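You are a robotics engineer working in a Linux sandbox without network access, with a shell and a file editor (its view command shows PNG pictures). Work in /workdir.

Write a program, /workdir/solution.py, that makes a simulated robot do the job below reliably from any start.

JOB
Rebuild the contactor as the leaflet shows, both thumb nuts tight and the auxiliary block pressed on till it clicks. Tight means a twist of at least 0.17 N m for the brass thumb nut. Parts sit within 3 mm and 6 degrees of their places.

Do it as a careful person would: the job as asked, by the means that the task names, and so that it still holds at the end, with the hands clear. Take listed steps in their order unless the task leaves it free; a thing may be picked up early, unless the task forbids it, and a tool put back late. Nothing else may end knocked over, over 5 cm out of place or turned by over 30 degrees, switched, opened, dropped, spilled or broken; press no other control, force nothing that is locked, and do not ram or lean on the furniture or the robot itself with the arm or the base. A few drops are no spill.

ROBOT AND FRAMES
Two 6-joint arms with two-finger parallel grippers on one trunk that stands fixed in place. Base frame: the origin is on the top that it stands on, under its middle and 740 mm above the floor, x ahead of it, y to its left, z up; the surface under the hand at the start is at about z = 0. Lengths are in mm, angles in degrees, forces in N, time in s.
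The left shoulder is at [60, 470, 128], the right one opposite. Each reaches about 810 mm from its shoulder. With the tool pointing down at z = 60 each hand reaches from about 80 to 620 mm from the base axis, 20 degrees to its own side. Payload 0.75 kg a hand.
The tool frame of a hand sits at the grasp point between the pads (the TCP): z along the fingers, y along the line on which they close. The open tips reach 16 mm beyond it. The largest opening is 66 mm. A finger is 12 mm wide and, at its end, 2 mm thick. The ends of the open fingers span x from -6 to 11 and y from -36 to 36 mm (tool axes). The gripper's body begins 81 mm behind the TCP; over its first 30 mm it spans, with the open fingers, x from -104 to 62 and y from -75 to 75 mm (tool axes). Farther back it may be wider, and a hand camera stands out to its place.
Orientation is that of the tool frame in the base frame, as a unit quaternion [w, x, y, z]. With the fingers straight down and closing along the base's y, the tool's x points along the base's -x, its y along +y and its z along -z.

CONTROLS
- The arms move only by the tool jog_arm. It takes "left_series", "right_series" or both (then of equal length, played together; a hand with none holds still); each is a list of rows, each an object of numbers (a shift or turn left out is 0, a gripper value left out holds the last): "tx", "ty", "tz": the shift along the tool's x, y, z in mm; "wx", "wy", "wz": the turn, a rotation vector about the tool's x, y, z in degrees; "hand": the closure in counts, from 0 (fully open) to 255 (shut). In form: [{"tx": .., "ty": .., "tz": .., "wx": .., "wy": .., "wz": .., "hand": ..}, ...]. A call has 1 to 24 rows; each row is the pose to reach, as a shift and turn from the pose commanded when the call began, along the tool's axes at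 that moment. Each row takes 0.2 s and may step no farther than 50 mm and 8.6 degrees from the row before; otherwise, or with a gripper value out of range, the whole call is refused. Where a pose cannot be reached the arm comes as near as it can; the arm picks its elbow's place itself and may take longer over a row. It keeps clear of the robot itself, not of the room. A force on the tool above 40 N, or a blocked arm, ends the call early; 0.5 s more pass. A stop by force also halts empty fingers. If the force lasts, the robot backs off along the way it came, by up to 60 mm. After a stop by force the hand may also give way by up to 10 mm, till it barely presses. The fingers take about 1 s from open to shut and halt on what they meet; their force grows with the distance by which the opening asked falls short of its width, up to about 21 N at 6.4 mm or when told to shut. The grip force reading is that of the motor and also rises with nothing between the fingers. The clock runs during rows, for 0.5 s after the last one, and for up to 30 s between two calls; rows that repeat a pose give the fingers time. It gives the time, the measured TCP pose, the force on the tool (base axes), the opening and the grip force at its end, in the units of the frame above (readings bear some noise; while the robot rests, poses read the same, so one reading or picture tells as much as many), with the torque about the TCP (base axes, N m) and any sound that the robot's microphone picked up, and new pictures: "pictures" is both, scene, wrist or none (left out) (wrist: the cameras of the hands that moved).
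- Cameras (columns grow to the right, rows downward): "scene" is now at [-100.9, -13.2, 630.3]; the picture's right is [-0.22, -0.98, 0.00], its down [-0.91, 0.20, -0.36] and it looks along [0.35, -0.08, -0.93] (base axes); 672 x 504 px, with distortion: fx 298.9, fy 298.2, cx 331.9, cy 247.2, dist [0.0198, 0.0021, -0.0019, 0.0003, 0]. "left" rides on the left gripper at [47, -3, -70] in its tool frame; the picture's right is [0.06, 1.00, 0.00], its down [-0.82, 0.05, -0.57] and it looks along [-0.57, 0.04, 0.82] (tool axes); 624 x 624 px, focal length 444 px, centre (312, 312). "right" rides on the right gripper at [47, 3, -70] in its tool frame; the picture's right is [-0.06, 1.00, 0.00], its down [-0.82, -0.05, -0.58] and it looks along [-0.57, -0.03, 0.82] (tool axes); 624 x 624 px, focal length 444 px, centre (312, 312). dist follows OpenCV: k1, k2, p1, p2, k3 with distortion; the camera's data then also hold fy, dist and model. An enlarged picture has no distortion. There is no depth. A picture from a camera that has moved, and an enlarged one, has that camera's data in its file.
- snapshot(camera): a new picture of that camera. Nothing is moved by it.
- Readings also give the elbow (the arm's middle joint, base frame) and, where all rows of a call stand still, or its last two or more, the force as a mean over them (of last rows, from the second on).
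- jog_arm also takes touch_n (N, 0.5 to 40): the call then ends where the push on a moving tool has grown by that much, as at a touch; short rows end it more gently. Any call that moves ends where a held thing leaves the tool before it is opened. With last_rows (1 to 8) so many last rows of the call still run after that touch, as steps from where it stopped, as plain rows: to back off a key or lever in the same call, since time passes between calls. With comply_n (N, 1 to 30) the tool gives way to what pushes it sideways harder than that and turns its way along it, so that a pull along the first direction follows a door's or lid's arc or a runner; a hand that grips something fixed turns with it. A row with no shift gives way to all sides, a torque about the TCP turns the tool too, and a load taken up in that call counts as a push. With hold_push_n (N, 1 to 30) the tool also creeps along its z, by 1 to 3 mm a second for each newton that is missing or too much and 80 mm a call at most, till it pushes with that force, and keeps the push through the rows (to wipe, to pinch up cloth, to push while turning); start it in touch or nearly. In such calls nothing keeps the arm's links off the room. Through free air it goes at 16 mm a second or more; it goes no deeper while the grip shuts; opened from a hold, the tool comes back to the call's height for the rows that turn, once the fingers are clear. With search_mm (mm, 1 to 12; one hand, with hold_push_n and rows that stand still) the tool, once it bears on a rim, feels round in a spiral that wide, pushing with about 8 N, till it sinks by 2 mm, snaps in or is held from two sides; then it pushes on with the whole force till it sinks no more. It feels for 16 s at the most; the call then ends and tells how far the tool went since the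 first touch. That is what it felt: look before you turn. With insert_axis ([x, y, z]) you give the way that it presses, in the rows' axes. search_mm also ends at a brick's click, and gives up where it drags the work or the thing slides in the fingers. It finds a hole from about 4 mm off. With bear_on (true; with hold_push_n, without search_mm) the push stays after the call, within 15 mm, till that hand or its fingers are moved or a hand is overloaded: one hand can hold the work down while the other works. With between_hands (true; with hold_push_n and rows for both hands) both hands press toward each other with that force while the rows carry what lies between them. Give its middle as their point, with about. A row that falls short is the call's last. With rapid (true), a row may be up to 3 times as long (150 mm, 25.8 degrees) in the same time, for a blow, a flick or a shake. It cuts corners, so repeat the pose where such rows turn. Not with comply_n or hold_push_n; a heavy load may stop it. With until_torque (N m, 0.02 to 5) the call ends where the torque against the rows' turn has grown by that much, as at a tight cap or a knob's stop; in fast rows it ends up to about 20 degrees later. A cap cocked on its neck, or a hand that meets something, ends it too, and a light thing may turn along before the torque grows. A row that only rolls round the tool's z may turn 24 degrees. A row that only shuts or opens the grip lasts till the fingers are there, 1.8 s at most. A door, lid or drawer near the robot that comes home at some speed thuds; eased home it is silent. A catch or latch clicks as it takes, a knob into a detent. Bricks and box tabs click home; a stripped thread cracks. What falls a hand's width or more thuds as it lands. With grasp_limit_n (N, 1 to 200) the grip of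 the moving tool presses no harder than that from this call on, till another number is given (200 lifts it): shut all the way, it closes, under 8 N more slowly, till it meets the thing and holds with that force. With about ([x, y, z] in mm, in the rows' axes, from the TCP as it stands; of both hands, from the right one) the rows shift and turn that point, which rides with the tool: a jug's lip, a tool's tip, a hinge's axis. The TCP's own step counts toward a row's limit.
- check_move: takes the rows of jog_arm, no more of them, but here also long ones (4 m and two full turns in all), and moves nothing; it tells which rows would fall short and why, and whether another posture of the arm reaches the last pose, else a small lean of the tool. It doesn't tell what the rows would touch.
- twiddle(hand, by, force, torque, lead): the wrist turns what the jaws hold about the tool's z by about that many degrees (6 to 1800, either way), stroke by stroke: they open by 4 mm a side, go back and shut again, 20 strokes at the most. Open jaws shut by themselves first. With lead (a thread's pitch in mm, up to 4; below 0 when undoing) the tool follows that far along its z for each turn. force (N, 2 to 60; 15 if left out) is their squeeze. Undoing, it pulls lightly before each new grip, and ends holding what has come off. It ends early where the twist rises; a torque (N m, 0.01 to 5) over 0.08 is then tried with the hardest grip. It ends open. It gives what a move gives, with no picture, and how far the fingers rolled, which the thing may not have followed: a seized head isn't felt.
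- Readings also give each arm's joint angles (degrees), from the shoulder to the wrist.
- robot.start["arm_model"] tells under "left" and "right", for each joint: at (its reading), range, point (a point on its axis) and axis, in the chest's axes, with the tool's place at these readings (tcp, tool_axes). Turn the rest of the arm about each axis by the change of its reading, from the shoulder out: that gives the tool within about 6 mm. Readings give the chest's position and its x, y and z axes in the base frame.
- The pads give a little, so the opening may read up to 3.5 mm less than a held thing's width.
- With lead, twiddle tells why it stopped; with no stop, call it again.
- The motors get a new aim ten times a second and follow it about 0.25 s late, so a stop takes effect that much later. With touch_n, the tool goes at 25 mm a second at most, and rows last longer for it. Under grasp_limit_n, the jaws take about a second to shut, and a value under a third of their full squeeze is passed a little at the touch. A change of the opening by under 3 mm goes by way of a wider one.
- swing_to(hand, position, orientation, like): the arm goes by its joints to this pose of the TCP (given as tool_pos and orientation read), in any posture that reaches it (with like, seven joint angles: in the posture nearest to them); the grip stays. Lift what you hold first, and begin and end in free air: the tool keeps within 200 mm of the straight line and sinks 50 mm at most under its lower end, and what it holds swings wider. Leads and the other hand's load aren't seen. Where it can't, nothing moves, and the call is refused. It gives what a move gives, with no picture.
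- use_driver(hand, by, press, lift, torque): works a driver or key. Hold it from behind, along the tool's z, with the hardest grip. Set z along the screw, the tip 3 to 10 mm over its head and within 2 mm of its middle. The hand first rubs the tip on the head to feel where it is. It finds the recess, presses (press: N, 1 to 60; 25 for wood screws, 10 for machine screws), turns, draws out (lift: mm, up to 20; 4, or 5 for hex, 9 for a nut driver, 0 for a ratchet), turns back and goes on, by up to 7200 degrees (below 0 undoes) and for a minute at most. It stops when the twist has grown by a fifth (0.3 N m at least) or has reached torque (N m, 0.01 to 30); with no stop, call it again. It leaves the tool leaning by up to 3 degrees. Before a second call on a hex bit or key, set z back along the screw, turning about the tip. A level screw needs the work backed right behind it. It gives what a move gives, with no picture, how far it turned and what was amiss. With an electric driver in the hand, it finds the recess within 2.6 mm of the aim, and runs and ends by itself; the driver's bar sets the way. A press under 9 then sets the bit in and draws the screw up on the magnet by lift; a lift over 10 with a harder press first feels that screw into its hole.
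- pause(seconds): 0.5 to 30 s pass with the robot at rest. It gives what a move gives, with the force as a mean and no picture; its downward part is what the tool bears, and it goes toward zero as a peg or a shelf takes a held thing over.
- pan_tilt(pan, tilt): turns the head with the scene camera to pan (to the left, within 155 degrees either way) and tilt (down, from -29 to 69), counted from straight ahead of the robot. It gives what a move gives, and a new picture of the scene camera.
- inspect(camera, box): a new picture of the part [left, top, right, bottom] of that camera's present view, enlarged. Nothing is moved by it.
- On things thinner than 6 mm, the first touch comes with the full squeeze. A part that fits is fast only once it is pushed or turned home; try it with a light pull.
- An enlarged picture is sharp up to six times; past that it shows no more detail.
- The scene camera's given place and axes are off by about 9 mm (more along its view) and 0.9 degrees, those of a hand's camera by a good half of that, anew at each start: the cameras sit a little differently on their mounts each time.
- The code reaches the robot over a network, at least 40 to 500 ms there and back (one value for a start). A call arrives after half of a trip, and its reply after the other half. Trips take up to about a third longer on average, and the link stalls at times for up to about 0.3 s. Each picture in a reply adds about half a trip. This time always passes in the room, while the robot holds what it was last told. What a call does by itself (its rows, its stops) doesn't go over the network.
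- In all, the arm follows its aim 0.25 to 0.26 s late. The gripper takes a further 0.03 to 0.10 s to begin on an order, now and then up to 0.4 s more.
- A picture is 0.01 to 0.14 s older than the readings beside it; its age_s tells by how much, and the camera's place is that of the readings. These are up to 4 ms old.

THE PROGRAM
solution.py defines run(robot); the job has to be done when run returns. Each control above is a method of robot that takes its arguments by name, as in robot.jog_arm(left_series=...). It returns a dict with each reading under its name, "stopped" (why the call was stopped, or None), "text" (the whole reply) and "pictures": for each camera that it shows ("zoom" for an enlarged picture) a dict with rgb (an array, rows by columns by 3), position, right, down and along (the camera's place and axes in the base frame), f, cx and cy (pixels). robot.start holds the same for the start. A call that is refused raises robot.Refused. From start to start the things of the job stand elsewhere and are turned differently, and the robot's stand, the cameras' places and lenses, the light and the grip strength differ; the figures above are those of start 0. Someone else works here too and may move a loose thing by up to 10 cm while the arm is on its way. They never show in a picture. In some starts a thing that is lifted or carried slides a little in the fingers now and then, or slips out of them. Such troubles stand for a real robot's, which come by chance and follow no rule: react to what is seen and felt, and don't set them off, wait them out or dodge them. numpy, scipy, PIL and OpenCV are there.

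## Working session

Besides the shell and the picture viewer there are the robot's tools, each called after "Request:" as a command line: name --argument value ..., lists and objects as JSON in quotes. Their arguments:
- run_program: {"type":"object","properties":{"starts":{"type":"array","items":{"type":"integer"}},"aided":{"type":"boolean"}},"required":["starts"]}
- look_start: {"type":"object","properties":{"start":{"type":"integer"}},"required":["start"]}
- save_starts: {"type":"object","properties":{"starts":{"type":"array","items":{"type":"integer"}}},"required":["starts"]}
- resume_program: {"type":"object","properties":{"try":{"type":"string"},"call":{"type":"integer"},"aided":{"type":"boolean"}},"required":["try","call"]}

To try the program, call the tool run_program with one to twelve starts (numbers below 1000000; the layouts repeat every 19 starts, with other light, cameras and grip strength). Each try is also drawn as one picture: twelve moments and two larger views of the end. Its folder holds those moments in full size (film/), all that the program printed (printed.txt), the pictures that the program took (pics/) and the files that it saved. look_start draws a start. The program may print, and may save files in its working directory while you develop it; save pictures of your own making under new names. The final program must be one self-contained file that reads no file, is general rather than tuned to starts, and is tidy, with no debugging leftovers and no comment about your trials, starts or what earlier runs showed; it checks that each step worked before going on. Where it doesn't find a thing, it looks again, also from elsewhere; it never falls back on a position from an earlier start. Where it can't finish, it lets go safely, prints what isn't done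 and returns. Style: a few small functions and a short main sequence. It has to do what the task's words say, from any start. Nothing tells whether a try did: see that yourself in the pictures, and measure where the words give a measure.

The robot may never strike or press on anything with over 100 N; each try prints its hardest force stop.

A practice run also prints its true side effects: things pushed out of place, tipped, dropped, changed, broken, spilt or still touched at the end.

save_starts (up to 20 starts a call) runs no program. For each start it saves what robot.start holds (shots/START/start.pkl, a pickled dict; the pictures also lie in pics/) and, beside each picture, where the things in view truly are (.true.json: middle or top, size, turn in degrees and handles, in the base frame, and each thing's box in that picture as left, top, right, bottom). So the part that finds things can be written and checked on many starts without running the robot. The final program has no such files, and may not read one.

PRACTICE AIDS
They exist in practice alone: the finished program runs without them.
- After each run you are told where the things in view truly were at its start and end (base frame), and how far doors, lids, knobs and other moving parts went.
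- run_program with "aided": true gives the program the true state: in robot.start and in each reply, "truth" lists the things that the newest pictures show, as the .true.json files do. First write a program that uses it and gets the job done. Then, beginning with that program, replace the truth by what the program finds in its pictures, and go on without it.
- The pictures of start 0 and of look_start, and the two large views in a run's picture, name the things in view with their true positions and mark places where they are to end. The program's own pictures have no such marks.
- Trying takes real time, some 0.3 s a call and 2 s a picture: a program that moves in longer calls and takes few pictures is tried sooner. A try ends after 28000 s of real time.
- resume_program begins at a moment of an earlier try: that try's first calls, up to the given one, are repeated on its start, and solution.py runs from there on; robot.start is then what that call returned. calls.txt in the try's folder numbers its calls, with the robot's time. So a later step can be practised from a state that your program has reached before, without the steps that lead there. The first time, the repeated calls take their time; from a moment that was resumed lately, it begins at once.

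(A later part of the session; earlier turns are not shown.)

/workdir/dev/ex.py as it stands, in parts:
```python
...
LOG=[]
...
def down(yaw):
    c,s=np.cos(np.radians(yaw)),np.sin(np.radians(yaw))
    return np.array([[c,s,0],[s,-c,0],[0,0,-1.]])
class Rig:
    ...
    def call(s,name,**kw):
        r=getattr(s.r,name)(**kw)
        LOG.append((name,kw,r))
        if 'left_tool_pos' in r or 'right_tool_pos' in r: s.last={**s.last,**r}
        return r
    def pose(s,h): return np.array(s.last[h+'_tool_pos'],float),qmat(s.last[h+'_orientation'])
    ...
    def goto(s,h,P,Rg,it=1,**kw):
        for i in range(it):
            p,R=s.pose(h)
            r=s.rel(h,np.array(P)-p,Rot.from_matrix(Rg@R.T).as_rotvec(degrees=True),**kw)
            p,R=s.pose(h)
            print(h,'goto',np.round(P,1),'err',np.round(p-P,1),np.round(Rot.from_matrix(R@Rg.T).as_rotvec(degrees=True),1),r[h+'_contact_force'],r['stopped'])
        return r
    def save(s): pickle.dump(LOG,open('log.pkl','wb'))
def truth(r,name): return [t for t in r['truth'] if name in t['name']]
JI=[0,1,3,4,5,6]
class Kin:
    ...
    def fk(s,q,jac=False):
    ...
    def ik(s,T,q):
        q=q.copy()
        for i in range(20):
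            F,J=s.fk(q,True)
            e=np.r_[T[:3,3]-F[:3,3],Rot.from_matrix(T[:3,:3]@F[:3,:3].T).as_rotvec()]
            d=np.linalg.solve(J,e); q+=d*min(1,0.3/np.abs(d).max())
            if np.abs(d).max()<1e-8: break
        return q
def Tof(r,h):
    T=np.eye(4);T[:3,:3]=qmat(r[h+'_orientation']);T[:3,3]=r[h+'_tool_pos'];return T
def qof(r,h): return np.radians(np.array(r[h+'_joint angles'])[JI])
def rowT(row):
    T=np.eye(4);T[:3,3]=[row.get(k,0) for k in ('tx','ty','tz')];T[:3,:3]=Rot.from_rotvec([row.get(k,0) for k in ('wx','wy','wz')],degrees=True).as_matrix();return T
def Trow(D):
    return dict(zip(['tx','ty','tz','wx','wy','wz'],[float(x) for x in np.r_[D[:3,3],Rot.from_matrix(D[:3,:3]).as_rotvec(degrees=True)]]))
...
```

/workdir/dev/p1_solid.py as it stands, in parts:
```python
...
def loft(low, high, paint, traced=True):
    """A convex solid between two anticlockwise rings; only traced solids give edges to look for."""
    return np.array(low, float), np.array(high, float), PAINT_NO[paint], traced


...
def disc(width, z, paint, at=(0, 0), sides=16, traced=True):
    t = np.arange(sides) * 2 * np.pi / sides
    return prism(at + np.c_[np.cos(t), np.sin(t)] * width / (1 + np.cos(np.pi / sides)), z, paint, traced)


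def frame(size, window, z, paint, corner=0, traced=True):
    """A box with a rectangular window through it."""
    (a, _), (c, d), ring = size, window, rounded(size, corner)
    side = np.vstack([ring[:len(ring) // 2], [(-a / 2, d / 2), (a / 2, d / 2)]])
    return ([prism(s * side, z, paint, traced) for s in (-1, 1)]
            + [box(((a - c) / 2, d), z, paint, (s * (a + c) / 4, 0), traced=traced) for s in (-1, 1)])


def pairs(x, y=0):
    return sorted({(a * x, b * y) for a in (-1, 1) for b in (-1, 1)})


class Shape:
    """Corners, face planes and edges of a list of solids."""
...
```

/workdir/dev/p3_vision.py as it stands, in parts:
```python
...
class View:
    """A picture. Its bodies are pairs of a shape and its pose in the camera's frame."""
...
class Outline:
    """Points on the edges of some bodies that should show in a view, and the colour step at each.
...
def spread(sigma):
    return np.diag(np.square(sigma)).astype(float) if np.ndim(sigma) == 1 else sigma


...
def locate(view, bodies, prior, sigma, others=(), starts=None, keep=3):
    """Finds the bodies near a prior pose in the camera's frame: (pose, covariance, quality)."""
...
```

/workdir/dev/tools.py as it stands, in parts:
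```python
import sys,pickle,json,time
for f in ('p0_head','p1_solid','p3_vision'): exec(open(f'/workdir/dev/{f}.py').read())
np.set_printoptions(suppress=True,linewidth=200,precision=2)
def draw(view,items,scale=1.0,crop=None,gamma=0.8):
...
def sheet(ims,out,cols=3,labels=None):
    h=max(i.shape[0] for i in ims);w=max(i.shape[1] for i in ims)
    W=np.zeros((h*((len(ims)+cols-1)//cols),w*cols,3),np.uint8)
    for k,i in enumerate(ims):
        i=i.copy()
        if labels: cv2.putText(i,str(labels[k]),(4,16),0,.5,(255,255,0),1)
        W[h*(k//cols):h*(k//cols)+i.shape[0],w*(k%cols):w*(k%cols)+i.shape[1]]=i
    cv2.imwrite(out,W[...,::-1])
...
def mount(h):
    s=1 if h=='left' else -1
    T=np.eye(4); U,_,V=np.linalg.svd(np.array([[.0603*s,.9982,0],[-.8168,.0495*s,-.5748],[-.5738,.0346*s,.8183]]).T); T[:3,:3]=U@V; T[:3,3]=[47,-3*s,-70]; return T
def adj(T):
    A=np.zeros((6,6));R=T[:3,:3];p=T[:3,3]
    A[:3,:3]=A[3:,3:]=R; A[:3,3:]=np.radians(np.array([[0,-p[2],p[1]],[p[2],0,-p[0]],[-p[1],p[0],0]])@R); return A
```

```bash
cd /workdir; cat > dev/p2_parts.py <<'EOF'

# ---------------------------------------------------------------- the contactor's parts
# Each has its foot at z = 0 and its x along the contactor's length.

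STUDS, POSTS = (-46, 46), (-22, 0, 22)


def base_solids():
    solids = [box((158.7, 118.9), (0, 7.3), "plate", corner=2), box((135.7, 55.6), (7.3, 7.5), "black", corner=2),
              box((110.2, 59.6), (7.3, 13), "black", corner=1)]
    solids += [disc(6.6, (7.3, 7.8), "steel", at) for at in pairs(69, 49)]
    solids += [disc(5.9, (7.5, 11.5), "silver", at) for at in pairs(62, 20)]
    solids += [box((18.7, 55.4), (13, 50.9), "black", at) for at in pairs(46.5)]
    solids += [box((14.4, 55.4), (50.9, 69.9), "black", at) for at in pairs(48.6)]
    solids += [box((4.3, 22), (50.9, 69.9), "black", at) for at in pairs(39.3, 16.7)]
    return solids + [disc(4.95, (69.9, 113), "steel", (x, 0)) for x in STUDS]


def core_solids():
    solids = [box((65.8, 17.9), (0, 12), "iron"), box((13.9, 17.9), (12, 36), "iron")]
    solids += [box((8.9, 17.9), (12, 36), "iron", at) for at in pairs(28.45)]
    return solids + [box((2.4, 17.92), (35.5, 36.02), "copper", at) for at in pairs(28.45)]


def coil_solids():
    flange, window, lining = (45.05, 48.05), (15.25, 19.2), (17.2, 21.2)
    return (frame(flange, window, (0, 1.2), "beige", 2.5) + frame(flange, window, (20.5, 21.7), "beige", 2.5)
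            + frame((42.7, 46), lining, (1.2, 20.5), "tape", 5) + frame(lining, window, (1.2, 20.5), "beige")
            + [disc(4.8, (21.7, 22.9), "brass", (15 * s, 18 * s)) for s in (-1, 1)])


def armature_solids():
    solids = [box((66, 17.75), (0, 9.5), "iron"), box((67.9, 22), (9.5, 15.75), "red", corner=0.8)]
    solids += [box((7, 9.9), (0.9, 15.3), "red", at) for at in pairs(37.45)]
    solids += [box((8.9, 12.9), (15.75, 32.25), "red", (x, 0)) for x in POSTS]
    return solids + [box((3.95, 7.9), (32.25, 41.3), "red", (x, 0)) for x in POSTS]


def deck_solids():
    solids = frame((111, 55.6), (55.2, 15.2), (0, 9.85), "brown", 2)
    solids += [disc(5.9, (9, 9.87), "hole", (x, 0)) for x in STUDS]
    for x, side in [(x, side) for x in POSTS for side in (-1, 1)]:
        solids += [box((7.85, 7.85), (9.85, 11.8), "copper", (x, 13.55 * side)),
                   disc(5.6, (11.8, 11.95), "silver", (x, 13.55 * side)),
                   disc(4.7, (9.85, 12.2), "silver", (x, 24.9 * side))]
    return solids


def bridge_solids():
    return (frame((10.75, 33.85), (5.05, 9.15), (0, 8.7), "copper", 1.2)
            + [disc(6.3, (8.7, 8.8), "silver", at) for at in pairs(0, 12.55)])


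def hood_solids():
    solids = [box((112, 43), (0, 21.25), "grey", corner=1.5)] + frame((28.6, 20.4), (24.5, 15.1), (21.25, 27.7), "grey")
    solids += [disc(6, (20, 21.27), "hole", (x, 0)) for x in STUDS]
    return solids + [box((1.5, 43.04), (4.5, 21.1), "hole", (x + k, 0)) for x in POSTS for k in (-4, 0, 4)]


def nut_solids():
    return [disc(23.4, (4.5, 14.5), "brass", sides=32), disc(22.4, (0, 4.5), "steel", sides=24),
            disc(5.4, (13.5, 14.52), "hole")]


def block_solids():
    return ([box((31.5, 41.4), (6.6, 24.75), "white", corner=1), box((31.5, 15.75), (24.75, 31.3), "black", corner=1),
             box((7, 7), (30, 31.4), "blue"), box((21, 13), (0, 6.6), "white", traced=False)]
            + [disc(5.2, (24.75, 26.35), "steel", at) for at in pairs(7.9, 14.4)])


def finger_shape(opening):
    def ring(side, back, front, thickness, z):
        near, far = sorted((side * opening / 2, side * (opening / 2 + thickness)))
        return [(front, far, z), (back, far, z), (back, near, z), (front, near, z)]
    return Shape([loft(ring(s, -12.9, 24.7, 19.7, -50), ring(s, -1.9, 8.3, 1.2, 16), "finger") for s in (-1, 1)])


SHAPES = dict(base=Shape(base_solids()), core=Shape(core_solids()), coil=Shape(coil_solids()),
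              armature=Shape(armature_solids()), deck=Shape(deck_solids()), bridge=Shape(bridge_solids()),
              hood=Shape(hood_solids()), nut=Shape(nut_solids()), block=Shape(block_solids()),
              board=Shape([box((198.7, 228.9), (0, 10), "wood", corner=1.5)]))
EOF
sed -i "s/for f in ('p0_head','p1_solid','p3_vision')/for f in ('p0_head','p1_solid','p2_parts','p3_vision')/" dev/tools.py
cat > solution.py <<'EOF'
import sys; sys.path.insert(0,'/workdir/dev')
from ex import *
np.set_printoptions(suppress=True,linewidth=200,precision=2)
def run(robot):
    g=Rig(robot); h='left'
    B=truth(robot.start,'base')[0]; c=np.array(B['centre']); yaw=B['yaw']+180
    K=Kin(robot.start,h); C=Tof(robot.start,h); C[:3,:3]=down(180)
    def sync(n0):
        nonlocal C
        for n,kw,r in LOG[n0:]:
            if n=='jog_arm' and 'left_series' in kw: C=C@rowT(kw['left_series'][-1])
    try:
        g.goto(h,[c[0]+20,c[1]+40,260],down(yaw))
        g.goto(h,[c[0],c[1]+20,160],down(yaw),it=2,hold=2)
        sync(0)
        qc=K.ik(C,qof(g.last,h))
        def step(dq,n=1):
            nonlocal C,qc
            qc=qc+np.radians(dq); N=K.fk(qc); row=Trow(np.linalg.inv(C)@N); C=N
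            g.call('jog_arm',left_series=[row]*n,pictures='wrist')
        for i in range(3): step(np.zeros(6))
        for j,s,k in ((4,.15,5),(3,.15,4),(0,.2,5),(2,.25,5),(1,.3,5),(5,.3,4)):
            e=np.eye(6)[j]*s
            for d in [1]*k+[-1]*k: step(e*d,2)
    finally:
        g.save()
EOF
```

```text
(no output)
```

Request:
run_program --starts '[1,9]' --aided true

```text
start 1: the program ran to its end; ended at 68 s after 62 calls; force stops 0; side effects: none; picture: runs/006_start1/film.png
truly, at the start (base frame, mm): contactor base middle [142.0, -1.0, 57.0], turned -71.0 degrees; iron core middle [-7.0, 213.0, 28.0], turned -86.0 degrees; yellow coil middle [65.0, 204.0, 21.0], turned -100.0 degrees; red armature middle [141.0, 215.0, 31.0], turned -96.0 degrees; brown contact deck middle [32.0, -191.0, 16.0], turned -106.0 degrees; grey arc hood middle [117.0, -220.0, 25.0], turned -113.0 degrees; copper contact bridge middle [-4.0, 309.0, 15.0], turned -87.0 degrees; copper contact bridge middle [68.0, 307.0, 15.0], turned -104.0 degrees; copper contact bridge middle [140.0, 305.0, 15.0], turned -83.0 degrees; brass thumb nut middle [-3.0, -287.0, 18.0], turned -109.0 degrees; brass thumb nut middle [56.0, -307.0, 18.0], turned -109.0 degrees; white auxiliary block middle [134.0, -325.0, 27.0], turned -101.0 degrees; contactor leaflet middle [372.0, 110.0, 133.0], turned -89.0 degrees; magnet board middle [66.0, 259.0, 5.0], turned -92.0 degrees; housing board middle [86.0, -243.0, 9.0], turned -109.0 degrees
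truly, at the end (base frame, mm): contactor base middle [142.0, -1.0, 57.0], turned -71.0 degrees; iron core middle [-7.0, 213.0, 28.0], turned -86.0 degrees; yellow coil middle [65.0, 204.0, 21.0], turned -100.0 degrees; red armature middle [141.0, 215.0, 31.0], turned -96.0 degrees; brown contact deck middle [32.0, -191.0, 16.0], turned -106.0 degrees; grey arc hood middle [117.0, -220.0, 25.0], turned -113.0 degrees; copper contact bridge middle [-4.0, 309.0, 15.0], turned -87.0 degrees; copper contact bridge middle [68.0, 307.0, 15.0], turned -104.0 degrees; copper contact bridge middle [140.0, 305.0, 15.0], turned -83.0 degrees; brass thumb nut middle [-3.0, -287.0, 18.0], turned -109.0 degrees; brass thumb nut middle [56.0, -307.0, 18.0], turned -109.0 degrees; white auxiliary block middle [134.0, -325.0, 27.0], turned -101.0 degrees; contactor leaflet middle [372.0, 110.0, 133.0], turned -89.0 degrees; magnet board middle [66.0, 259.0, 5.0], turned -92.0 degrees; housing board middle [86.0, -243.0, 9.0], turned -109.0 degrees
left goto [162.  39. 260.] err [ 1.   1.3 -5. ] [ 1.1 -0.6  0.6] [-1.5, 6.5, -4.7] None
left goto [142.  19. 160.] err [ 2.6 -4.   3.5] [-0.6 -0.4 -0.7] [0.4, -2.7, 1.8] None
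left goto [142.  19. 160.] err [ 0.2 -0.7 -2.7] [0.2 0.3 0.1] [0.1, -2.4, 0.3] None

start 9: the program ran to its end; ended at 72 s after 62 calls; force stops 0; side effects: none; picture: runs/006_start9/film.png
truly, at the start (base frame, mm): contactor base middle [168.0, 44.0, 57.0], turned -80.0 degrees; iron core middle [23.0, 234.0, 28.0], turned -91.0 degrees; yellow coil middle [94.0, 218.0, 21.0], turned -105.0 degrees; red armature middle [171.0, 222.0, 31.0], turned -101.0 degrees; brown contact deck middle [55.0, -135.0, 16.0], turned -87.0 degrees; grey arc hood middle [145.0, -134.0, 25.0], turned -94.0 degrees; copper contact bridge middle [35.0, 329.0, 15.0], turned -92.0 degrees; copper contact bridge middle [106.0, 321.0, 15.0], turned -109.0 degrees; copper contact bridge middle [178.0, 312.0, 15.0], turned -88.0 degrees; brass thumb nut middle [54.0, -237.0, 18.0], turned -90.0 degrees; brass thumb nut middle [116.0, -236.0, 18.0], turned -90.0 degrees; white auxiliary block middle [196.0, -228.0, 27.0], turned -82.0 degrees; magnet board middle [101.0, 273.0, 5.0], turned -97.0 degrees; contactor leaflet middle [450.0, 78.0, 133.0], turned -103.0 degrees
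truly, at the end (base frame, mm): contactor base middle [168.0, 44.0, 57.0], turned -80.0 degrees; iron core middle [23.0, 234.0, 28.0], turned -91.0 degrees; yellow coil middle [94.0, 218.0, 21.0], turned -105.0 degrees; red armature middle [171.0, 222.0, 31.0], turned -101.0 degrees; brown contact deck middle [55.0, -135.0, 16.0], turned -87.0 degrees; grey arc hood middle [145.0, -134.0, 25.0], turned -94.0 degrees; copper contact bridge middle [35.0, 329.0, 15.0], turned -92.0 degrees; copper contact bridge middle [106.0, 321.0, 15.0], turned -109.0 degrees; copper contact bridge middle [178.0, 312.0, 15.0], turned -88.0 degrees; brass thumb nut middle [54.0, -237.0, 18.0], turned -90.0 degrees; brass thumb nut middle [116.0, -236.0, 18.0], turned -90.0 degrees; white auxiliary block middle [196.0, -228.0, 27.0], turned -82.0 degrees; housing board middle [123.0, -166.0, 9.0], turned -90.0 degrees; magnet board middle [101.0, 273.0, 5.0], turned -97.0 degrees; contactor leaflet middle [450.0, 78.0, 133.0], turned -103.0 degrees
left goto [188.  84. 260.] err [ 0.5  4.5 -5.3] [ 1.2 -0.4  0.6] [-2.5, 4.1, -3.5] None
left goto [168.  64. 160.] err [ 3.  -4.3  6.8] [-0.6 -0.7 -0.6] [0.1, -1.6, 1.4] None
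left goto [168.  64. 160.] err [ 0.3 -0.7 -1.1] [ 0.1 -0.2 -0. ] [0.0, -1.4, 1.6] None
```

```bash
cd /workdir; cat > /tmp/t.py <<'EOF'
exec(open('/workdir/dev/tools.py').read())
sys.path.insert(0,'/workdir/dev')
from ex import Kin,qof,Tof,truth,rowT,down
L=pickle.load(open(sys.argv[1]+'/log.pkl','rb')); h='left'
K=Kin(L[0][2],h); B=truth(L[0][2],'base')[0]; TB=pose(B['centre'][:2]+[0],(0,0,B['yaw']))
v=View(L[0][2]['pictures'][h]); FS=finger_shape(66)
FT=locate(v,[(FS,np.eye(4))],inv(mount(h)),[4,4,4,.5,.5,.5],starts=[pose((0,0,z))@inv(mount(h)) for z in (-8,-4,0,4,8)])[0]
prev=None; rows=[]; C=Tof(L[0][2],h); C[:3,:3]=down(180); ims=[]
for n,kw,r in L[1:]:
    C=C@rowT(kw['left_series'][-1])
    if not r.get('pictures'): continue
    v=View(r['pictures'][h]); q=qof(r,h); Tr=Tof(r,h)
    if prev is None:
        A=adj(inv(TB)@v.told); T,cov,qual=locate(v,[(SHAPES['base'],np.eye(4))],inv(v.told)@TB,A@spread([6,6,6,2.5,2.5,2.5])@A.T,[(FS,FT)],starts=[pose((0,0,z),(0,0,a))@inv(v.told)@TB for z in (-8,0,8) for a in (-4,0,4)])
        q0=K.ik(Tr,q); tool0=TB@inv(T)@FT; Tr0=Tr; qc0=K.ik(C,q); qt0=K.ik(tool0,q); qq0=q
        print(qual,np.sqrt(cov.diagonal()),np.degrees(qt0-q0))
        ims.append(draw(v,[(Outline(v,[(SHAPES['base'],np.eye(4))],T,[(FS,FT)]),T,(0,255,255))]))
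    else:
        P=inv(v.told)@prev[0]@prev[1]
        T,cov,qual=locate(v,[(SHAPES['base'],np.eye(4))],P,[2,2,2,1,1,1],[(FS,FT)],keep=1)
    prev=(v.told,T)
    tool=TB@inv(T)@FT; qt=K.ik(tool,q)
    dr=Tr[:3,3]-Tr0[:3,3]; dt=tool[:3,3]-tool0[:3,3]
    print('cmd',np.degrees(K.ik(C,q)-qc0).round(1),'read',np.degrees(q-qq0).round(1),'true',np.degrees(qt-qt0),'pos',dr.round(1),'d',(dt-dr).round(1),round(qual,2))
sheet(ims,'/tmp/a.png',1)
EOF
export OMP_NUM_THREADS=1 OPENBLAS_NUM_THREADS=1; python3 /tmp/t.py runs/006_start1| sed 's/  */ /g; s/-0\. /0 /g; s/0\. /0 /g'
```

```text
0.8920706333280135 [0.03 0.02 0.07 0.03 0.04 0.02] [-1.31 -1.26 0.85 2.55 0.74 -3.43]
cmd [0 0 0 0 0 0.] read [0 0 0 0 0 0.] true [0 0 0 0 0 0.] pos [0 0 0.] d [0 0 0.] 0.89
cmd [0 0 0 0 0 -0.] read [0 0 0 0 0 0.] true [ 0 0.01 0 0.01 0.03 0 ] pos [-0.1 0.1 -0.1] d [ 0 0 0.] 0.91
cmd [ 0 0 0 0 0 0.] read [0 0 0 0 0 0.] true [ 0.01 -0.01 0.04 0.01 0.01 0 ] pos [-0.2 0.2 -0.2] d [ 0 0 0.] 0.9
cmd [ 0 0 0 0 0.2 0 ] read [0 0 0.1 0 0 0 ] true [ 0.03 -0.02 0.09 0 0 0.03] pos [-0.3 0.3 -0.3] d [0 0 0.] 0.9
cmd [0 0 0 0 0.3 0 ] read [0 0 0.4 0 0 0 ] true [ 0.03 0 0.41 0.02 0.04 0.01] pos [-0.8 1.8 -2.1] d [ 0.1 -0.1 0 ] 0.89
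cmd [ 0 0 0 0 0.5 0 ] read [0.1 0 0.6 0.1 0 0 ] true [ 0.05 -0.01 0.52 0.02 0.04 0.04] pos [-0.8 2.4 -2.6] d [-0.1 -0.3 -0.1] 0.9
cmd [ 0 0 0 0 0.6 0 ] read [0.1 0 0.6 0.1 0.6 0.1] true [ 0.06 -0.05 0.58 0.01 0.59 0.07] pos [-1.4 4.3 -2.6] d [0 -0.1 0.1] 0.9
cmd [ 0 0 0 0 0.8 0 ] read [ 0.1 -0.1 0.6 0.1 0.6 0.1] true [ 0.09 -0.06 0.59 0 0.58 0.09] pos [-1.5 4.3 -2.6] d [-0.1 -0.1 0.1] 0.9
cmd [ 0 0 0 0 0.6 0 ] read [ 0.1 -0.1 0.6 0.1 0.6 0.1] true [ 0.08 -0.08 0.61 0.01 0.56 0.08] pos [-1.6 4.3 -2.5] d [ 0 -0.1 0 ] 0.91
cmd [0 0 0 0 0.5 0 ] read [ 0.1 -0.1 0.6 0.1 0.6 0.1] true [ 0.1 -0.11 0.67 0 0.51 0.1 ] pos [-1.6 4.3 -2.5] d [-0.1 0 0 ] 0.9
cmd [ 0 0 0 0 0.3 0 ] read [ 0.1 -0.1 0.6 0.2 0.4 0.1] true [ 0.09 -0.05 0.56 0.13 0.38 0.07] pos [-1.8 3.4 -2.4] d [0 -0.1 0 ] 0.9
cmd [ 0 0 0 0 0.2 0 ] read [ 0.1 -0.1 0.6 0.2 0.4 0.1] true [ 0.1 -0.08 0.6 0.13 0.34 0.07] pos [-1.8 3.3 -2.3] d [-0.1 0 -0.1] 0.89
cmd [ 0 0 0 0 0 0.] read [ 0.1 -0.1 0.6 0 0.1 0.1] true [ 0.11 -0.07 0.56 -0.02 0.08 0.11] pos [-1.3 2.4 -2.5] d [ 0 0 0.2] 0.9
cmd [ 0 0 0 0.2 0 0 ] read [ 0.1 -0.1 0.6 0.1 -0.1 0.1] true [ 0.11 -0.07 0.56 0.09 -0.12 0.13] pos [-1.8 1.6 -2.2] d [ 0.3 0 -0.1] 0.89
cmd [ 0 0 0 0.3 0 0 ] read [ 0.1 -0.1 0.6 0.1 0 0.1] true [ 0.12 -0.09 0.56 0.1 0.03 0.15] pos [-2. 2.1 -2.1] d [ 0.2 0 0 ] 0.9
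cmd [ 0 0 0 0.5 0 0 ] read [ 0.1 -0.1 0.5 0.1 0 0.2] true [ 0.14 -0.13 0.61 0.09 -0.02 0.2 ] pos [-2.1 2.1 -2. ] d [ 0.2 0 -0.1] 0.88
cmd [ 0 0 0 0.6 0 0 ] read [ 0.1 -0.1 0.5 0.6 0.1 0.2] true [ 0.14 -0.1 0.55 0.59 0.09 0.2 ] pos [-3.7 2.1 -1.9] d [ 0.1 -0.2 0 ] 0.9
cmd [ 0 0 0 0.5 0 0 ] read [ 0.1 -0.1 0.5 0.6 0.1 0.2] true [ 0.15 -0.16 0.63 0.59 0.03 0.2 ] pos [-3.8 2.1 -1.9] d [ 0.1 -0.1 0 ] 0.9
cmd [ 0 0 0 0.3 0 0 ] read [ 0.1 -0.1 0.5 0.4 0.1 0.2] true [ 0.15 -0.08 0.49 0.34 0.15 0.26] pos [-2.9 2.2 -2. ] d [ 0.1 -0.2 0.2] 0.9
cmd [ 0 0 0 0.2 0 0 ] read [ 0.2 -0.1 0.5 0.4 0.1 0.2] true [ 0.15 -0.08 0.49 0.34 0.15 0.26] pos [-2.9 2.2 -2. ] d [ 0 -0.2 0.2] 0.9
cmd [0 0 0 0 0 -0.] read [ 0.2 -0.1 0.5 0.4 0.1 0.2] true [ 0.17 -0.15 0.59 0.32 0.06 0.27] pos [-2.9 2.2 -2. ] d [-0.1 -0.1 0.2] 0.89
cmd [ 0.2 0 0 0 0 0 ] read [ 0.2 -0.1 0.5 0.1 0.1 0.2] true [ 0.23 -0.2 0.66 0.08 0 0.26] pos [-2.6 2.3 -1.9] d [0 0 0.1] 0.89
cmd [ 0.4 0 0 0 0 0 ] read [ 0.4 -0.1 0.5 0.1 0.1 0.2] true [ 0.44 -0.15 0.57 0.07 0.08 0.28] pos [-4.2 2. -1.9] d [ 0 -0.1 0.1] 0.9
cmd [ 0.6 0 0 0 0 0 ] read [ 0.6 -0.1 0.5 0.1 0.1 0.3] true [ 0.63 -0.2 0.66 0.07 0 0.37] pos [-5.8 1.6 -1.8] d [0.1 0.2 0 ] 0.9
cmd [ 0.8 0 0 0 0 0 ] read [ 0.7 -0.1 0.5 0.1 0.1 0.3] true [ 0.71 -0.28 0.78 0.08 -0.1 0.37] pos [-6.3 1.5 -1.8] d [0 0.3 0 ] 0.9
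cmd [ 1. 0 0 0 0 0.] read [ 0.9 -0.1 0.5 0.2 0.1 0.3] true [ 0.93 -0.15 0.56 0.08 0.09 0.37] pos [-7.9 1.3 -2. ] d [-0.1 0 0.3] 0.9
cmd [ 0.8 0 0 0 0 0 ] read [ 0.9 -0.1 0.5 0.2 0.1 0.3] true [ 0.93 -0.18 0.62 0.1 0.05 0.36] pos [-8. 1.4 -2. ] d [-0.1 -0.1 0.3] 0.91
cmd [ 0.6 0 0 0 0 0 ] read [ 0.9 -0.1 0.5 0.2 0.1 0.3] true [ 0.94 -0.21 0.67 0.09 -0.01 0.38] pos [-8. 1.4 -2. ] d [-0.1 0 0.3] 0.89
cmd [ 0.4 0 0 0 0 0 ] read [ 0.9 -0.1 0.5 0.2 0.1 0.2] true [ 0.93 -0.17 0.58 0.1 0.09 0.24] pos [-8.1 1.4 -1.9] d [0 0 0.3] 0.91
cmd [ 0.2 0 0 0 0 0 ] read [ 0.8 -0.2 0.5 0.2 0.1 0.2] true [ 0.84 -0.19 0.61 0.12 0.07 0.24] pos [-7.4 1.6 -1.8] d [-0.1 -0.1 0.2] 0.91
cmd [ 0 0 0 0 0 -0.] read [ 0.7 -0.2 0.5 0.2 0.1 0.2] true [ 0.75 -0.23 0.67 0.12 0.02 0.24] pos [-6.7 1.6 -1.7] d [-0.1 0.1 0.1] 0.9
cmd [ 0 0 0.2 0 0 0 ] read [ 0.6 -0.2 0.8 0.2 -0.2 0.2] true [ 0.63 -0.28 0.97 0.12 -0.34 0.24] pos [-5.8 1.8 -2.8] d [-0.1 0.1 0.1] 0.9
cmd [ 0 0 0.5 0 0 0 ] read [ 0.6 -0.2 1. 0.2 -0.4 0.2] true [ 0.62 -0.25 1.11 0.13 -0.48 0.24] pos [-5.8 2.1 -3.7] d [0 -0.2 -0.1] 0.9
cmd [ 0 0 0.7 0 0 0 ] read [ 0.6 -0.2 1. 0.2 -0.2 0.2] true [ 0.62 -0.24 1.13 0.12 -0.27 0.25] pos [-5.9 2.9 -4.1] d [0 -0.2 0.2] 0.9
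cmd [ 0 0 1. 0 0 -0.] read [ 0.6 -0.2 1.6 0.2 -0.3 0.2] true [ 0.6 -0.22 1.6 0.14 -0.35 0.24] pos [-6.1 4.6 -6.4] d [0 -0.3 -0.1] 0.91
cmd [ 0 0 1.2 0 0 0 ] read [ 0.6 -0.2 1.9 0.2 -0.3 0.2] true [ 0.59 -0.24 1.92 0.13 -0.3 0.25] pos [-6.4 6.1 -8.2] d [ 0 -0.3 0.2] 0.91
cmd [ 0 0 1. 0 0 -0.] read [ 0.6 -0.2 1.9 0.2 0 0.2] true [ 0.58 -0.22 1.89 0.14 -0.03 0.24] pos [-6.1 6.8 -7.9] d [-0.3 -0.2 0 ] 0.91
cmd [0 0 0.7 0 0 0 ] read [ 0.5 -0.2 1.8 0.1 -0.1 0.4] true [ 0.57 -0.2 1.83 -0.02 -0.09 0.44] pos [-5.6 6.8 -7.8] d [-0.2 -0.5 0 ] 0.9
cmd [ 0 0 0.5 0 0 0 ] read [ 0.5 -0.2 1.7 0 0.1 0.4] true [ 0.56 -0.2 1.69 -0.01 0.07 0.43] pos [-5.7 6.6 -7.1] d [ 0 -0.3 0.1] 0.9
cmd [ 0 0 0.2 0 0 0 ] read [ 0.5 -0.2 1.5 0.2 -0.2 0.3] true [ 0.56 -0.25 1.59 0.13 -0.21 0.36] pos [-5.8 4.8 -6.3] d [-0.1 0 0.1] 0.9
cmd [0 0 0 0 0 -0.] read [ 0.5 -0.2 1. 0.2 0.2 0.3] true [ 0.56 -0.26 1.08 0.13 0.09 0.36] pos [-5.5 3.9 -3.4] d [-0.2 -0.1 -0.1] 0.91
cmd [ 0 0.3 0 0 0 0 ] read [ 0.5 -0.2 1. 0.2 -0.1 0.3] true [ 0.53 -0.22 0.98 0.14 -0.1 0.33] pos [-5.6 3.2 -3.2] d [ 0.2 -0.4 -0.1] 0.9
cmd [ 0 0.6 0 0 0 0 ] read [ 0.5 -0.1 0.9 0.2 -0.1 0.3] true [ 0.52 -0.13 1. 0.15 -0.18 0.32] pos [-5.2 2.7 -4.2] d [0 -0.1 0.1] 0.9
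cmd [ 0 0.9 0 0 0 0 ] read [ 0.5 -0.1 0.9 0.2 -0.3 0.3] true [ 0.52 -0.12 1.04 0.14 -0.36 0.31] pos [-5.3 2.3 -4.3] d [ 0.2 -0.2 -0.1] 0.91
cmd [ 0 1.2 0 0 0 0 ] read [ 0.5 0.3 0.9 0.2 -0.1 0.3] true [ 0.52 0.25 0.99 0.14 -0.16 0.31] pos [-4.9 2.7 -7.1] d [-0.2 -0.3 0.1] 0.9
cmd [0 1.5 0 0 0 0 ] read [ 0.5 0.3 0.9 0.2 -0.4 0.3] true [ 0.51 0.36 0.93 0.14 -0.44 0.3 ] pos [-4.7 1.6 -7.8] d [-0.1 -0.4 0.2] 0.89
cmd [ 0 1.2 0 0 0 0 ] read [ 0.5 0.3 0.9 0.2 -0.2 0.2] true [ 0.51 0.34 0.99 0.13 -0.23 0.31] pos [-5. 2.3 -7.8] d [0 -0.2 0.1] 0.9
cmd [ 0 0.9 0 0 0 0 ] read [ 0.5 0.4 0.9 0 -0.3 0.2] true [ 0.5 0.35 0.97 -0.07 -0.33 0.29] pos [-4.1 2.1 -7.7] d [0 -0.2 -0.1] 0.89
cmd [0 0.6 0 0 0 0 ] read [ 0.5 0.3 1. 0 -0.2 0.2] true [ 0.5 0.34 0.99 -0.04 -0.24 0.3 ] pos [-4.3 2.4 -7.7] d [ 0 -0.2 -0.1] 0.89
cmd [0 0.3 0 0 0 0 ] read [ 0.5 0.3 0.9 0.1 -0.1 0.2] true [ 0.48 0.27 1.09 0.07 -0.25 0.27] pos [-4.6 2.6 -7.6] d [0 0 -0.1] 0.89
cmd [0 0 0 0 0 -0.] read [0.5 0.3 0.9 0.1 0.2 0.2] true [0.47 0.32 0.97 0.07 0.13 0.24] pos [-4.9 3.6 -7.7] d [ 0.1 -0.2 0.3] 0.91
cmd [0 0 0 0 0 0.3] read [0.5 0.3 0.9 0 0.1 0.5] true [ 0.46 0.31 0.92 -0.01 0.08 0.5 ] pos [-4.5 3.3 -7.5] d [ 0.2 -0.2 0.4] 0.9
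cmd [0 0 0 0 0 0.6] read [0.5 0.3 0.9 0.2 0.1 0.5] true [0.47 0.29 0.91 0.13 0.08 0.53] pos [-4.9 3.2 -7.2] d [ 0.1 -0.3 0.3] 0.9
cmd [ 0 0 0 0 0 0.9] read [0.5 0.3 0.9 0.2 0 0.5] true [ 0.46 0.26 0.91 0.13 -0.03 0.57] pos [-4.8 3. -6.8] d [ 0.1 -0.4 0.1] 0.9
cmd [ 0 0 0 0 0 1.2] read [ 0.4 0.2 0.9 0.1 -0.3 1.3] true [ 0.47 0.25 0.89 0.02 -0.26 1.34] pos [-4.1 1.7 -6.5] d [-0.1 0.1 0 ] 0.89
cmd [0 0 0 0 0 0.9] read [0.4 0.2 0.9 0.2 0 1.3] true [ 0.46 0.21 0.9 0.11 -0.06 1.34] pos [-4.6 2.7 -6.4] d [ 0 -0.2 0.1] 0.9
cmd [ 0 0 0 0 0 0.6] read [0.4 0.2 0.8 0.2 0 1.3] true [ 0.45 0.22 0.85 0.12 -0.03 1.34] pos [-4.5 2.7 -6.1] d [0 -0.3 0.1] 0.9
cmd [0 0 0 0 0 0.3] read [0.4 0.2 0.8 0 0.1 1.1] true [ 0.45 0.18 0.86 -0.06 0.07 1.18] pos [-4. 3.1 -5.9] d [ 0 -0.2 0 ] 0.9
cmd [ 0 0 0 0 0 -0.] read [ 0.4 0.2 0.8 0.2 -0.3 0.7] true [ 0.44 0.17 0.85 0.11 -0.33 0.79] pos [-4.1 1.5 -5.9] d [-0.1 0 0.2] 0.9
```

View /tmp/a.png

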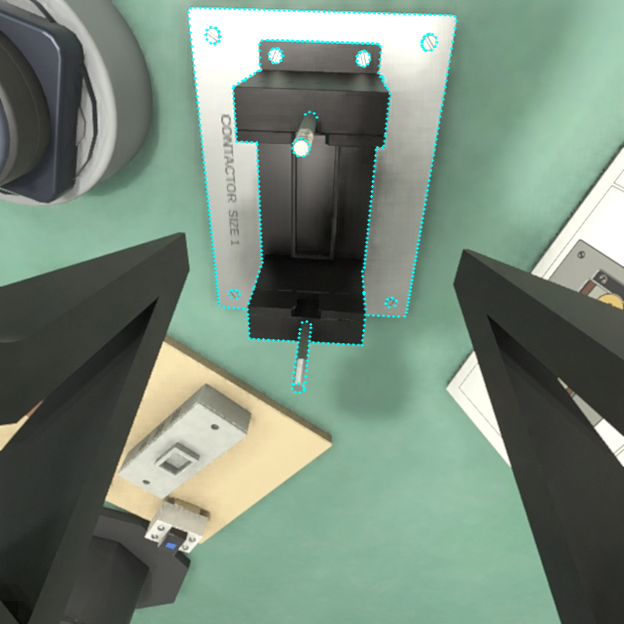

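```bash
cd /workdir; cat > /tmp/t.py <<'EOF'
import sys; sys.path.insert(0,'/workdir/dev')
from ex import *
np.set_printoptions(suppress=True,linewidth=200,precision=2)
for run in ('004_start1','004_start3','004_start9'):
    L=pickle.load(open(f'runs/{run}/log.pkl','rb'))
    K=Kin(L[0][2],'left'); T=Tof(L[0][2],'left'); C=T.copy(); C[:3,:3]=down(180)
    U=[];TAU=[];N=[]
    for i,(n,kw,r) in enumerate(L[1:]):
        if n=='jog_arm' and 'left_series' in kw: C=C@rowT(kw['left_series'][-1])
        if 'left_tool_pos' not in r: continue
        q=qof(r,'left'); qc=K.ik(C,q); F,J=K.fk(q,True); J=J.copy(); J[:3]/=1000
        U.append(np.degrees(qc-q)); TAU.append(-J.T@np.r_[r['left_contact_force'],r['left_moment']]); N.append(n=='pause')
    U,TAU,N=np.array(U)[4:],np.array(TAU)[4:],np.array(N)[4:]
    for j in range(6):
        a,b=np.polyfit(U[N,j],TAU[N,j],1); res=TAU[N,j]-a*U[N,j]-b
        print(run,j,'kp Nm/deg %.3f  Nm/rad %.1f zero at u=%.2f res %.3f (%.3f deg) range u'%(a,a*57.3,-b/a,res.std(),res.std()/a),np.percentile(U[N,j],[2,50,98]),'tau',np.percentile(TAU[N,j],[2,50,98]))
EOF
python3 /tmp/t.py
cat > solution.py <<'EOF'
import sys; sys.path.insert(0,'/workdir/dev')
from ex import *
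np.set_printoptions(suppress=True,linewidth=200,precision=2)
def run(robot):
    g=Rig(robot); h='left'
    B=truth(robot.start,'base')[0]; c=np.array(B['centre']); yaw=B['yaw']+180
    K=Kin(robot.start,h); C=Tof(robot.start,h); C[:3,:3]=down(180); n0=0
    def sync():
        nonlocal C,n0
        for n,kw,r in LOG[n0:]:
            if n=='jog_arm' and 'left_series' in kw: C=C@rowT(kw['left_series'][-1])
        n0=len(LOG)
    def step(dq,n=1,hold=0):
        sync(); qc=K.ik(C,qof(g.last,h))
        rows=[Trow(np.linalg.inv(C)@K.fk(qc+np.radians(dq)*k/n)) for k in list(range(1,n+1))+[n]*hold]
        g.call('jog_arm',left_series=rows); return g.last['left_joint angles']
    def series(label,moves,**kw):
        Q=np.array([step(m,**kw) for m in moves])[:,JI]; Q-=Q[0]
        print(label)
        for j in (1,2,3,4): print('  j%d'%j,' '.join('%.1f'%x for x in Q[:,j]))
    try:
        g.goto(h,[c[0]+20,c[1]+40,260],down(yaw))
        for tilt in (0,12):
            g.goto(h,[c[0],c[1]+20,170],down(yaw)@Rot.from_euler('y',-tilt,degrees=True).as_matrix(),it=2,hold=2)
            e=np.eye(6)
            series('zero',[e[0]*0]*14)
            series('j2 steps',[e[1]*.15*s for s in [1]*14+[-1]*14])
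            series('j2 slow',[e[1]*.4*s for s in [1]*7+[-1]*7],n=6)
            series('j2 tiny',[e[1]*.02*s for s in [1,-1]*7])
            series('j5 steps',[e[4]*.1*s for s in [1]*14+[-1]*14])
    finally:
        g.save()
EOF
```

```text
004_start1 0 kp Nm/deg 0.340  Nm/rad 19.5 zero at u=-0.05 res 0.261 (0.767 deg) range u [-0.36 -0.06  0.34] tau [-0.54  0.    0.52]
004_start1 1 kp Nm/deg 0.331  Nm/rad 18.9 zero at u=-0.94 res 0.403 (1.219 deg) range u [-1.65 -0.96 -0.33] tau [-0.92  0.01  0.71]
004_start1 2 kp Nm/deg 1.339  Nm/rad 76.7 zero at u=0.47 res 0.746 (0.557 deg) range u [0.2  0.56 0.88] tau [-1.51  0.09  1.53]
004_start1 3 kp Nm/deg 0.034  Nm/rad 1.9 zero at u=-0.84 res 0.109 (3.233 deg) range u [-0.34 -0.12  0.2 ] tau [-0.2   0.02  0.24]
004_start1 4 kp Nm/deg 1.284  Nm/rad 73.6 zero at u=-1.06 res 0.415 (0.323 deg) range u [-1.42 -1.   -0.71] tau [-0.89  0.05  1.04]
004_start1 5 kp Nm/deg 0.069  Nm/rad 3.9 zero at u=0.04 res 0.026 (0.382 deg) range u [-0.33  0.07  0.37] tau [-0.06 -0.    0.05]
004_start3 0 kp Nm/deg 0.591  Nm/rad 33.9 zero at u=0.07 res 0.218 (0.368 deg) range u [-0.22  0.09  0.4 ] tau [-0.42 -0.    0.46]
004_start3 1 kp Nm/deg 0.428  Nm/rad 24.5 zero at u=-0.62 res 0.286 (0.668 deg) range u [-1.34 -0.74 -0.19] tau [-0.67 -0.04  0.47]
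004_start3 2 kp Nm/deg 1.367  Nm/rad 78.3 zero at u=0.08 res 0.554 (0.405 deg) range u [-0.27  0.11  0.51] tau [-1.11  0.09  1.17]
004_start3 3 kp Nm/deg -0.020  Nm/rad -1.1 zero at u=0.24 res 0.113 (-5.646 deg) range u [-0.39 -0.19  0.21] tau [-0.2   0.01  0.25]
004_start3 4 kp Nm/deg 1.011  Nm/rad 57.9 zero at u=-0.84 res 0.295 (0.292 deg) range u [-1.1 -0.8 -0.4] tau [-0.61  0.06  0.82]
004_start3 5 kp Nm/deg 0.073  Nm/rad 4.2 zero at u=0.10 res 0.026 (0.354 deg) range u [-0.3  0.1  0.6] tau [-0.05  0.    0.06]
004_start9 0 kp Nm/deg 0.374  Nm/rad 21.4 zero at u=0.01 res 0.212 (0.567 deg) range u [-0.38 -0.08  0.32] tau [-0.44 -0.    0.39]
004_start9 1 kp Nm/deg 0.417  Nm/rad 23.9 zero at u=-0.88 res 0.330 (0.792 deg) range u [-1.49 -0.89 -0.33] tau [-0.72 -0.04  0.62]
004_start9 2 kp Nm/deg 1.586  Nm/rad 90.8 zero at u=0.20 res 0.644 (0.406 deg) range u [-0.08  0.23  0.59] tau [-1.21  0.07  1.57]
004_start9 3 kp Nm/deg 0.083  Nm/rad 4.8 zero at u=0.17 res 0.102 (1.220 deg) range u [-0.4 -0.1  0.1] tau [-0.23 -0.02  0.19]
004_start9 4 kp Nm/deg 1.271  Nm/rad 72.8 zero at u=-0.96 res 0.340 (0.268 deg) range u [-1.32 -0.83 -0.53] tau [-0.69  0.08  1.12]
004_start9 5 kp Nm/deg 0.051  Nm/rad 2.9 zero at u=0.11 res 0.032 (0.634 deg) range u [-0.46  0.04  0.34] tau [-0.07 -0.01  0.06]
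```

Request:
run_program --starts '[1]' --aided true

```text
start 1: the program ran to its end; ended at 194 s after 201 calls; force stops 0; side effects: none; picture: runs/007_start1/film.png
truly, at the start (base frame, mm): contactor base middle [142.0, -1.0, 57.0], turned -71.0 degrees; iron core middle [-7.0, 213.0, 28.0], turned -86.0 degrees; yellow coil middle [65.0, 204.0, 21.0], turned -100.0 degrees; red armature middle [141.0, 215.0, 31.0], turned -96.0 degrees; brown contact deck middle [32.0, -191.0, 16.0], turned -106.0 degrees; grey arc hood middle [117.0, -220.0, 25.0], turned -113.0 degrees; copper contact bridge middle [-4.0, 309.0, 15.0], turned -87.0 degrees; copper contact bridge middle [68.0, 307.0, 15.0], turned -104.0 degrees; copper contact bridge middle [140.0, 305.0, 15.0], turned -83.0 degrees; brass thumb nut middle [-3.0, -287.0, 18.0], turned -109.0 degrees; brass thumb nut middle [56.0, -307.0, 18.0], turned -109.0 degrees; white auxiliary block middle [134.0, -325.0, 27.0], turned -101.0 degrees; contactor leaflet middle [372.0, 110.0, 133.0], turned -89.0 degrees; magnet board middle [66.0, 259.0, 5.0], turned -92.0 degrees; housing board middle [86.0, -243.0, 9.0], turned -109.0 degrees
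truly, at the end (base frame, mm): contactor base middle [142.0, -1.0, 57.0], turned -71.0 degrees; iron core middle [-7.0, 213.0, 28.0], turned -86.0 degrees; yellow coil middle [65.0, 204.0, 21.0], turned -100.0 degrees; red armature middle [141.0, 215.0, 31.0], turned -96.0 degrees; brown contact deck middle [32.0, -191.0, 16.0], turned -106.0 degrees; grey arc hood middle [117.0, -220.0, 25.0], turned -113.0 degrees; copper contact bridge middle [-4.0, 309.0, 15.0], turned -87.0 degrees; copper contact bridge middle [68.0, 307.0, 15.0], turned -104.0 degrees; copper contact bridge middle [140.0, 305.0, 15.0], turned -83.0 degrees; brass thumb nut middle [-3.0, -287.0, 18.0], turned -109.0 degrees; brass thumb nut middle [56.0, -307.0, 18.0], turned -109.0 degrees; white auxiliary block middle [134.0, -325.0, 27.0], turned -101.0 degrees; contactor leaflet middle [372.0, 110.0, 133.0], turned -89.0 degrees; magnet board middle [66.0, 259.0, 5.0], turned -92.0 degrees; housing board middle [86.0, -243.0, 9.0], turned -109.0 degrees
0.0 0.0 0.0 0.0 0.0 0.0 0.0 0.0 0.0 0.0
j5 steps
  j1 0.0 0.0 0.0 0.0 -0.1 -0.1 -0.1 -0.1 -0.1 -0.1 -0.1 -0.2 -0.2 -0.2 -0.2 -0.2 -0.2 -0.2 -0.2 -0.2 -0.2 -0.2 -0.3 -0.3 -0.3 -0.3 -0.3 -0.3
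  j2 0.0 0.0 0.1 0.1 0.1 0.1 0.1 0.2 0.2 0.2 0.2 0.2 0.2 0.2 0.2 0.1 0.1 0.2 0.2 0.2 0.2 0.1 0.1 0.2 0.1 0.1 0.1 0.1
  j3 0.0 0.0 0.0 0.0 0.0 0.1 0.1 0.1 0.1 0.1 0.1 0.1 0.1 -0.1 -0.1 -0.1 0.0 0.1 0.1 0.1 0.1 0.1 -0.1 0.0 0.1 0.1 0.1 0.2
  j4 0.0 0.0 -0.1 -0.1 -0.1 0.2 0.2 0.2 0.3 0.9 0.9 0.9 0.8 1.3 1.3 1.3 0.7 0.6 0.6 0.6 0.6 0.6 0.4 0.3 0.3 0.3 0.3 -0.3
left goto [142.  19. 170.] err [ 3.  -0.1 -1.7] [0.1 0.1 0.2] [1.4, -6.4, 2.1] None
left goto [142.  19. 170.] err [-0.2 -0.2  0. ] [-0.1 -0.2 -0.2] [1.2, -5.7, 0.0] None
zero
  j1 0.0 0.0 0.0 0.0 0.0 -0.1 -0.1 -0.1 -0.1 -0.1 -0.1 -0.1 -0.2 -0.2
  j2 0.0 0.0 0.0 0.0 0.0 0.1 0.1 0.1 0.1 0.1 0.1 0.1 0.2 0.2
  j3 0.0 0.0 0.0 0.0 0.0 0.0 0.0 0.0 0.0 0.0 0.0 0.0 0.0 0.0
  j4 0.0 0.0 0.0 0.0 0.0 0.0 0.0 0.0 0.0 0.0 0.0 0.0 0.0 0.0
j2 steps
  j1 0.0 0.0 0.0 0.0 0.0 0.0 0.0 0.0 0.1 0.2 0.5 0.7 0.7 0.9 0.9 1.0 1.0 1.0 1.0 0.9 0.9 0.9 0.9 0.9 0.9 0.5 0.4 0.3
  j2 0.0 0.0 0.0 0.0 0.0 0.0 0.0 0.0 0.0 0.1 0.1 0.1 0.1 0.1 0.1 0.1 0.1 0.1 0.1 0.1 0.1 0.1 0.1 0.1 0.1 0.1 0.1 0.1
  j3 0.0 0.0 0.0 0.0 0.0 0.0 0.0 0.0 0.0 0.0 0.0 0.1 0.1 0.1 0.1 0.1 0.1 0.1 0.1 0.2 0.2 -0.1 0.0 0.1 0.1 0.0 -0.1 -0.1
  j4 0.0 0.1 0.0 0.4 0.4 0.2 0.2 0.2 0.3 0.1 0.0 0.2 0.0 0.2 0.2 0.3 0.0 0.2 0.4 0.4 0.4 0.5 0.3 0.3 0.5 0.1 0.1 0.1
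j2 slow
  j1 0.0 0.0 0.0 0.2 0.6 1.2 1.7 1.8 1.7 1.7 1.2 0.9 0.4 0.2
  j2 0.0 0.0 0.0 0.0 0.0 0.0 0.0 -0.1 -0.1 -0.1 -0.1 -0.1 -0.1 -0.1
  j3 0.0 0.0 0.1 0.1 0.1 0.1 0.1 0.2 -0.1 0.1 -0.1 0.1 -0.1 0.1
  j4 0.0 0.1 0.1 0.2 0.1 0.2 0.3 0.2 0.1 0.4 0.2 0.3 0.1 0.2
j2 tiny
  j1 0.0 -0.1 -0.1 -0.1 -0.1 -0.1 -0.1 -0.3 -0.3 -0.3 -0.3 -0.3 -0.3 -0.3
  j2 0.0 0.0 0.0 0.0 0.0 0.0 0.0 0.0 0.0 0.0 0.0 0.0 -0.1 -0.1
  j3 0.0 0.0 0.0 0.0 0.0 0.0 0.0 0.0 0.0 0.0 0.0 0.0 0.0 0.0
  j4 0.0 0.0 0.0 0.0 0.0 0.0 0.0 0.0 0.0 0.0 0.0 0.0 0.0 0.0
j5 steps
  j1 0.0 0.0 0.0 0.0 0.0 0.0 0.0 0.0 -0.1 -0.1 -0.1 -0.1 -0.1 -0.1 -0.1 -0.1 -0.1 -0.1 -0.1 -0.1 -0.2 -0.2 -0.2 -0.2 -0.2 -0.2 -0.2 -0.2
  j2 0.0 0.0 0.0 0.1 0.1 0.1 0.1 0.1 0.1 0.1 0.1 0.0 0.0 0.0 0.0 0.0 0.0 0.0 0.0 0.0 0.0 0.0 0.0 0.0 0.0 0.0 0.0 0.1
  j3 0.0 0.0 0.0 0.0 0.1 0.1 0.1 0.1 -0.1 -0.2 -0.1 -0.1 -0.1 -0.1 -0.1 -0.1 -0.1 -0.1 -0.1 0.0 0.0 0.1 0.1 0.1 -0.1 -0.2 -0.2 -0.1
  j4 0.0 0.0 0.0 0.0 0.4 0.4 0.4 0.4 0.5 0.7 1.1 1.2 1.2 1.2 1.2 1.2 1.2 1.2 1.2 0.5 0.4 0.4 0.4 0.4 0.1 0.0 0.0 -0.3
```

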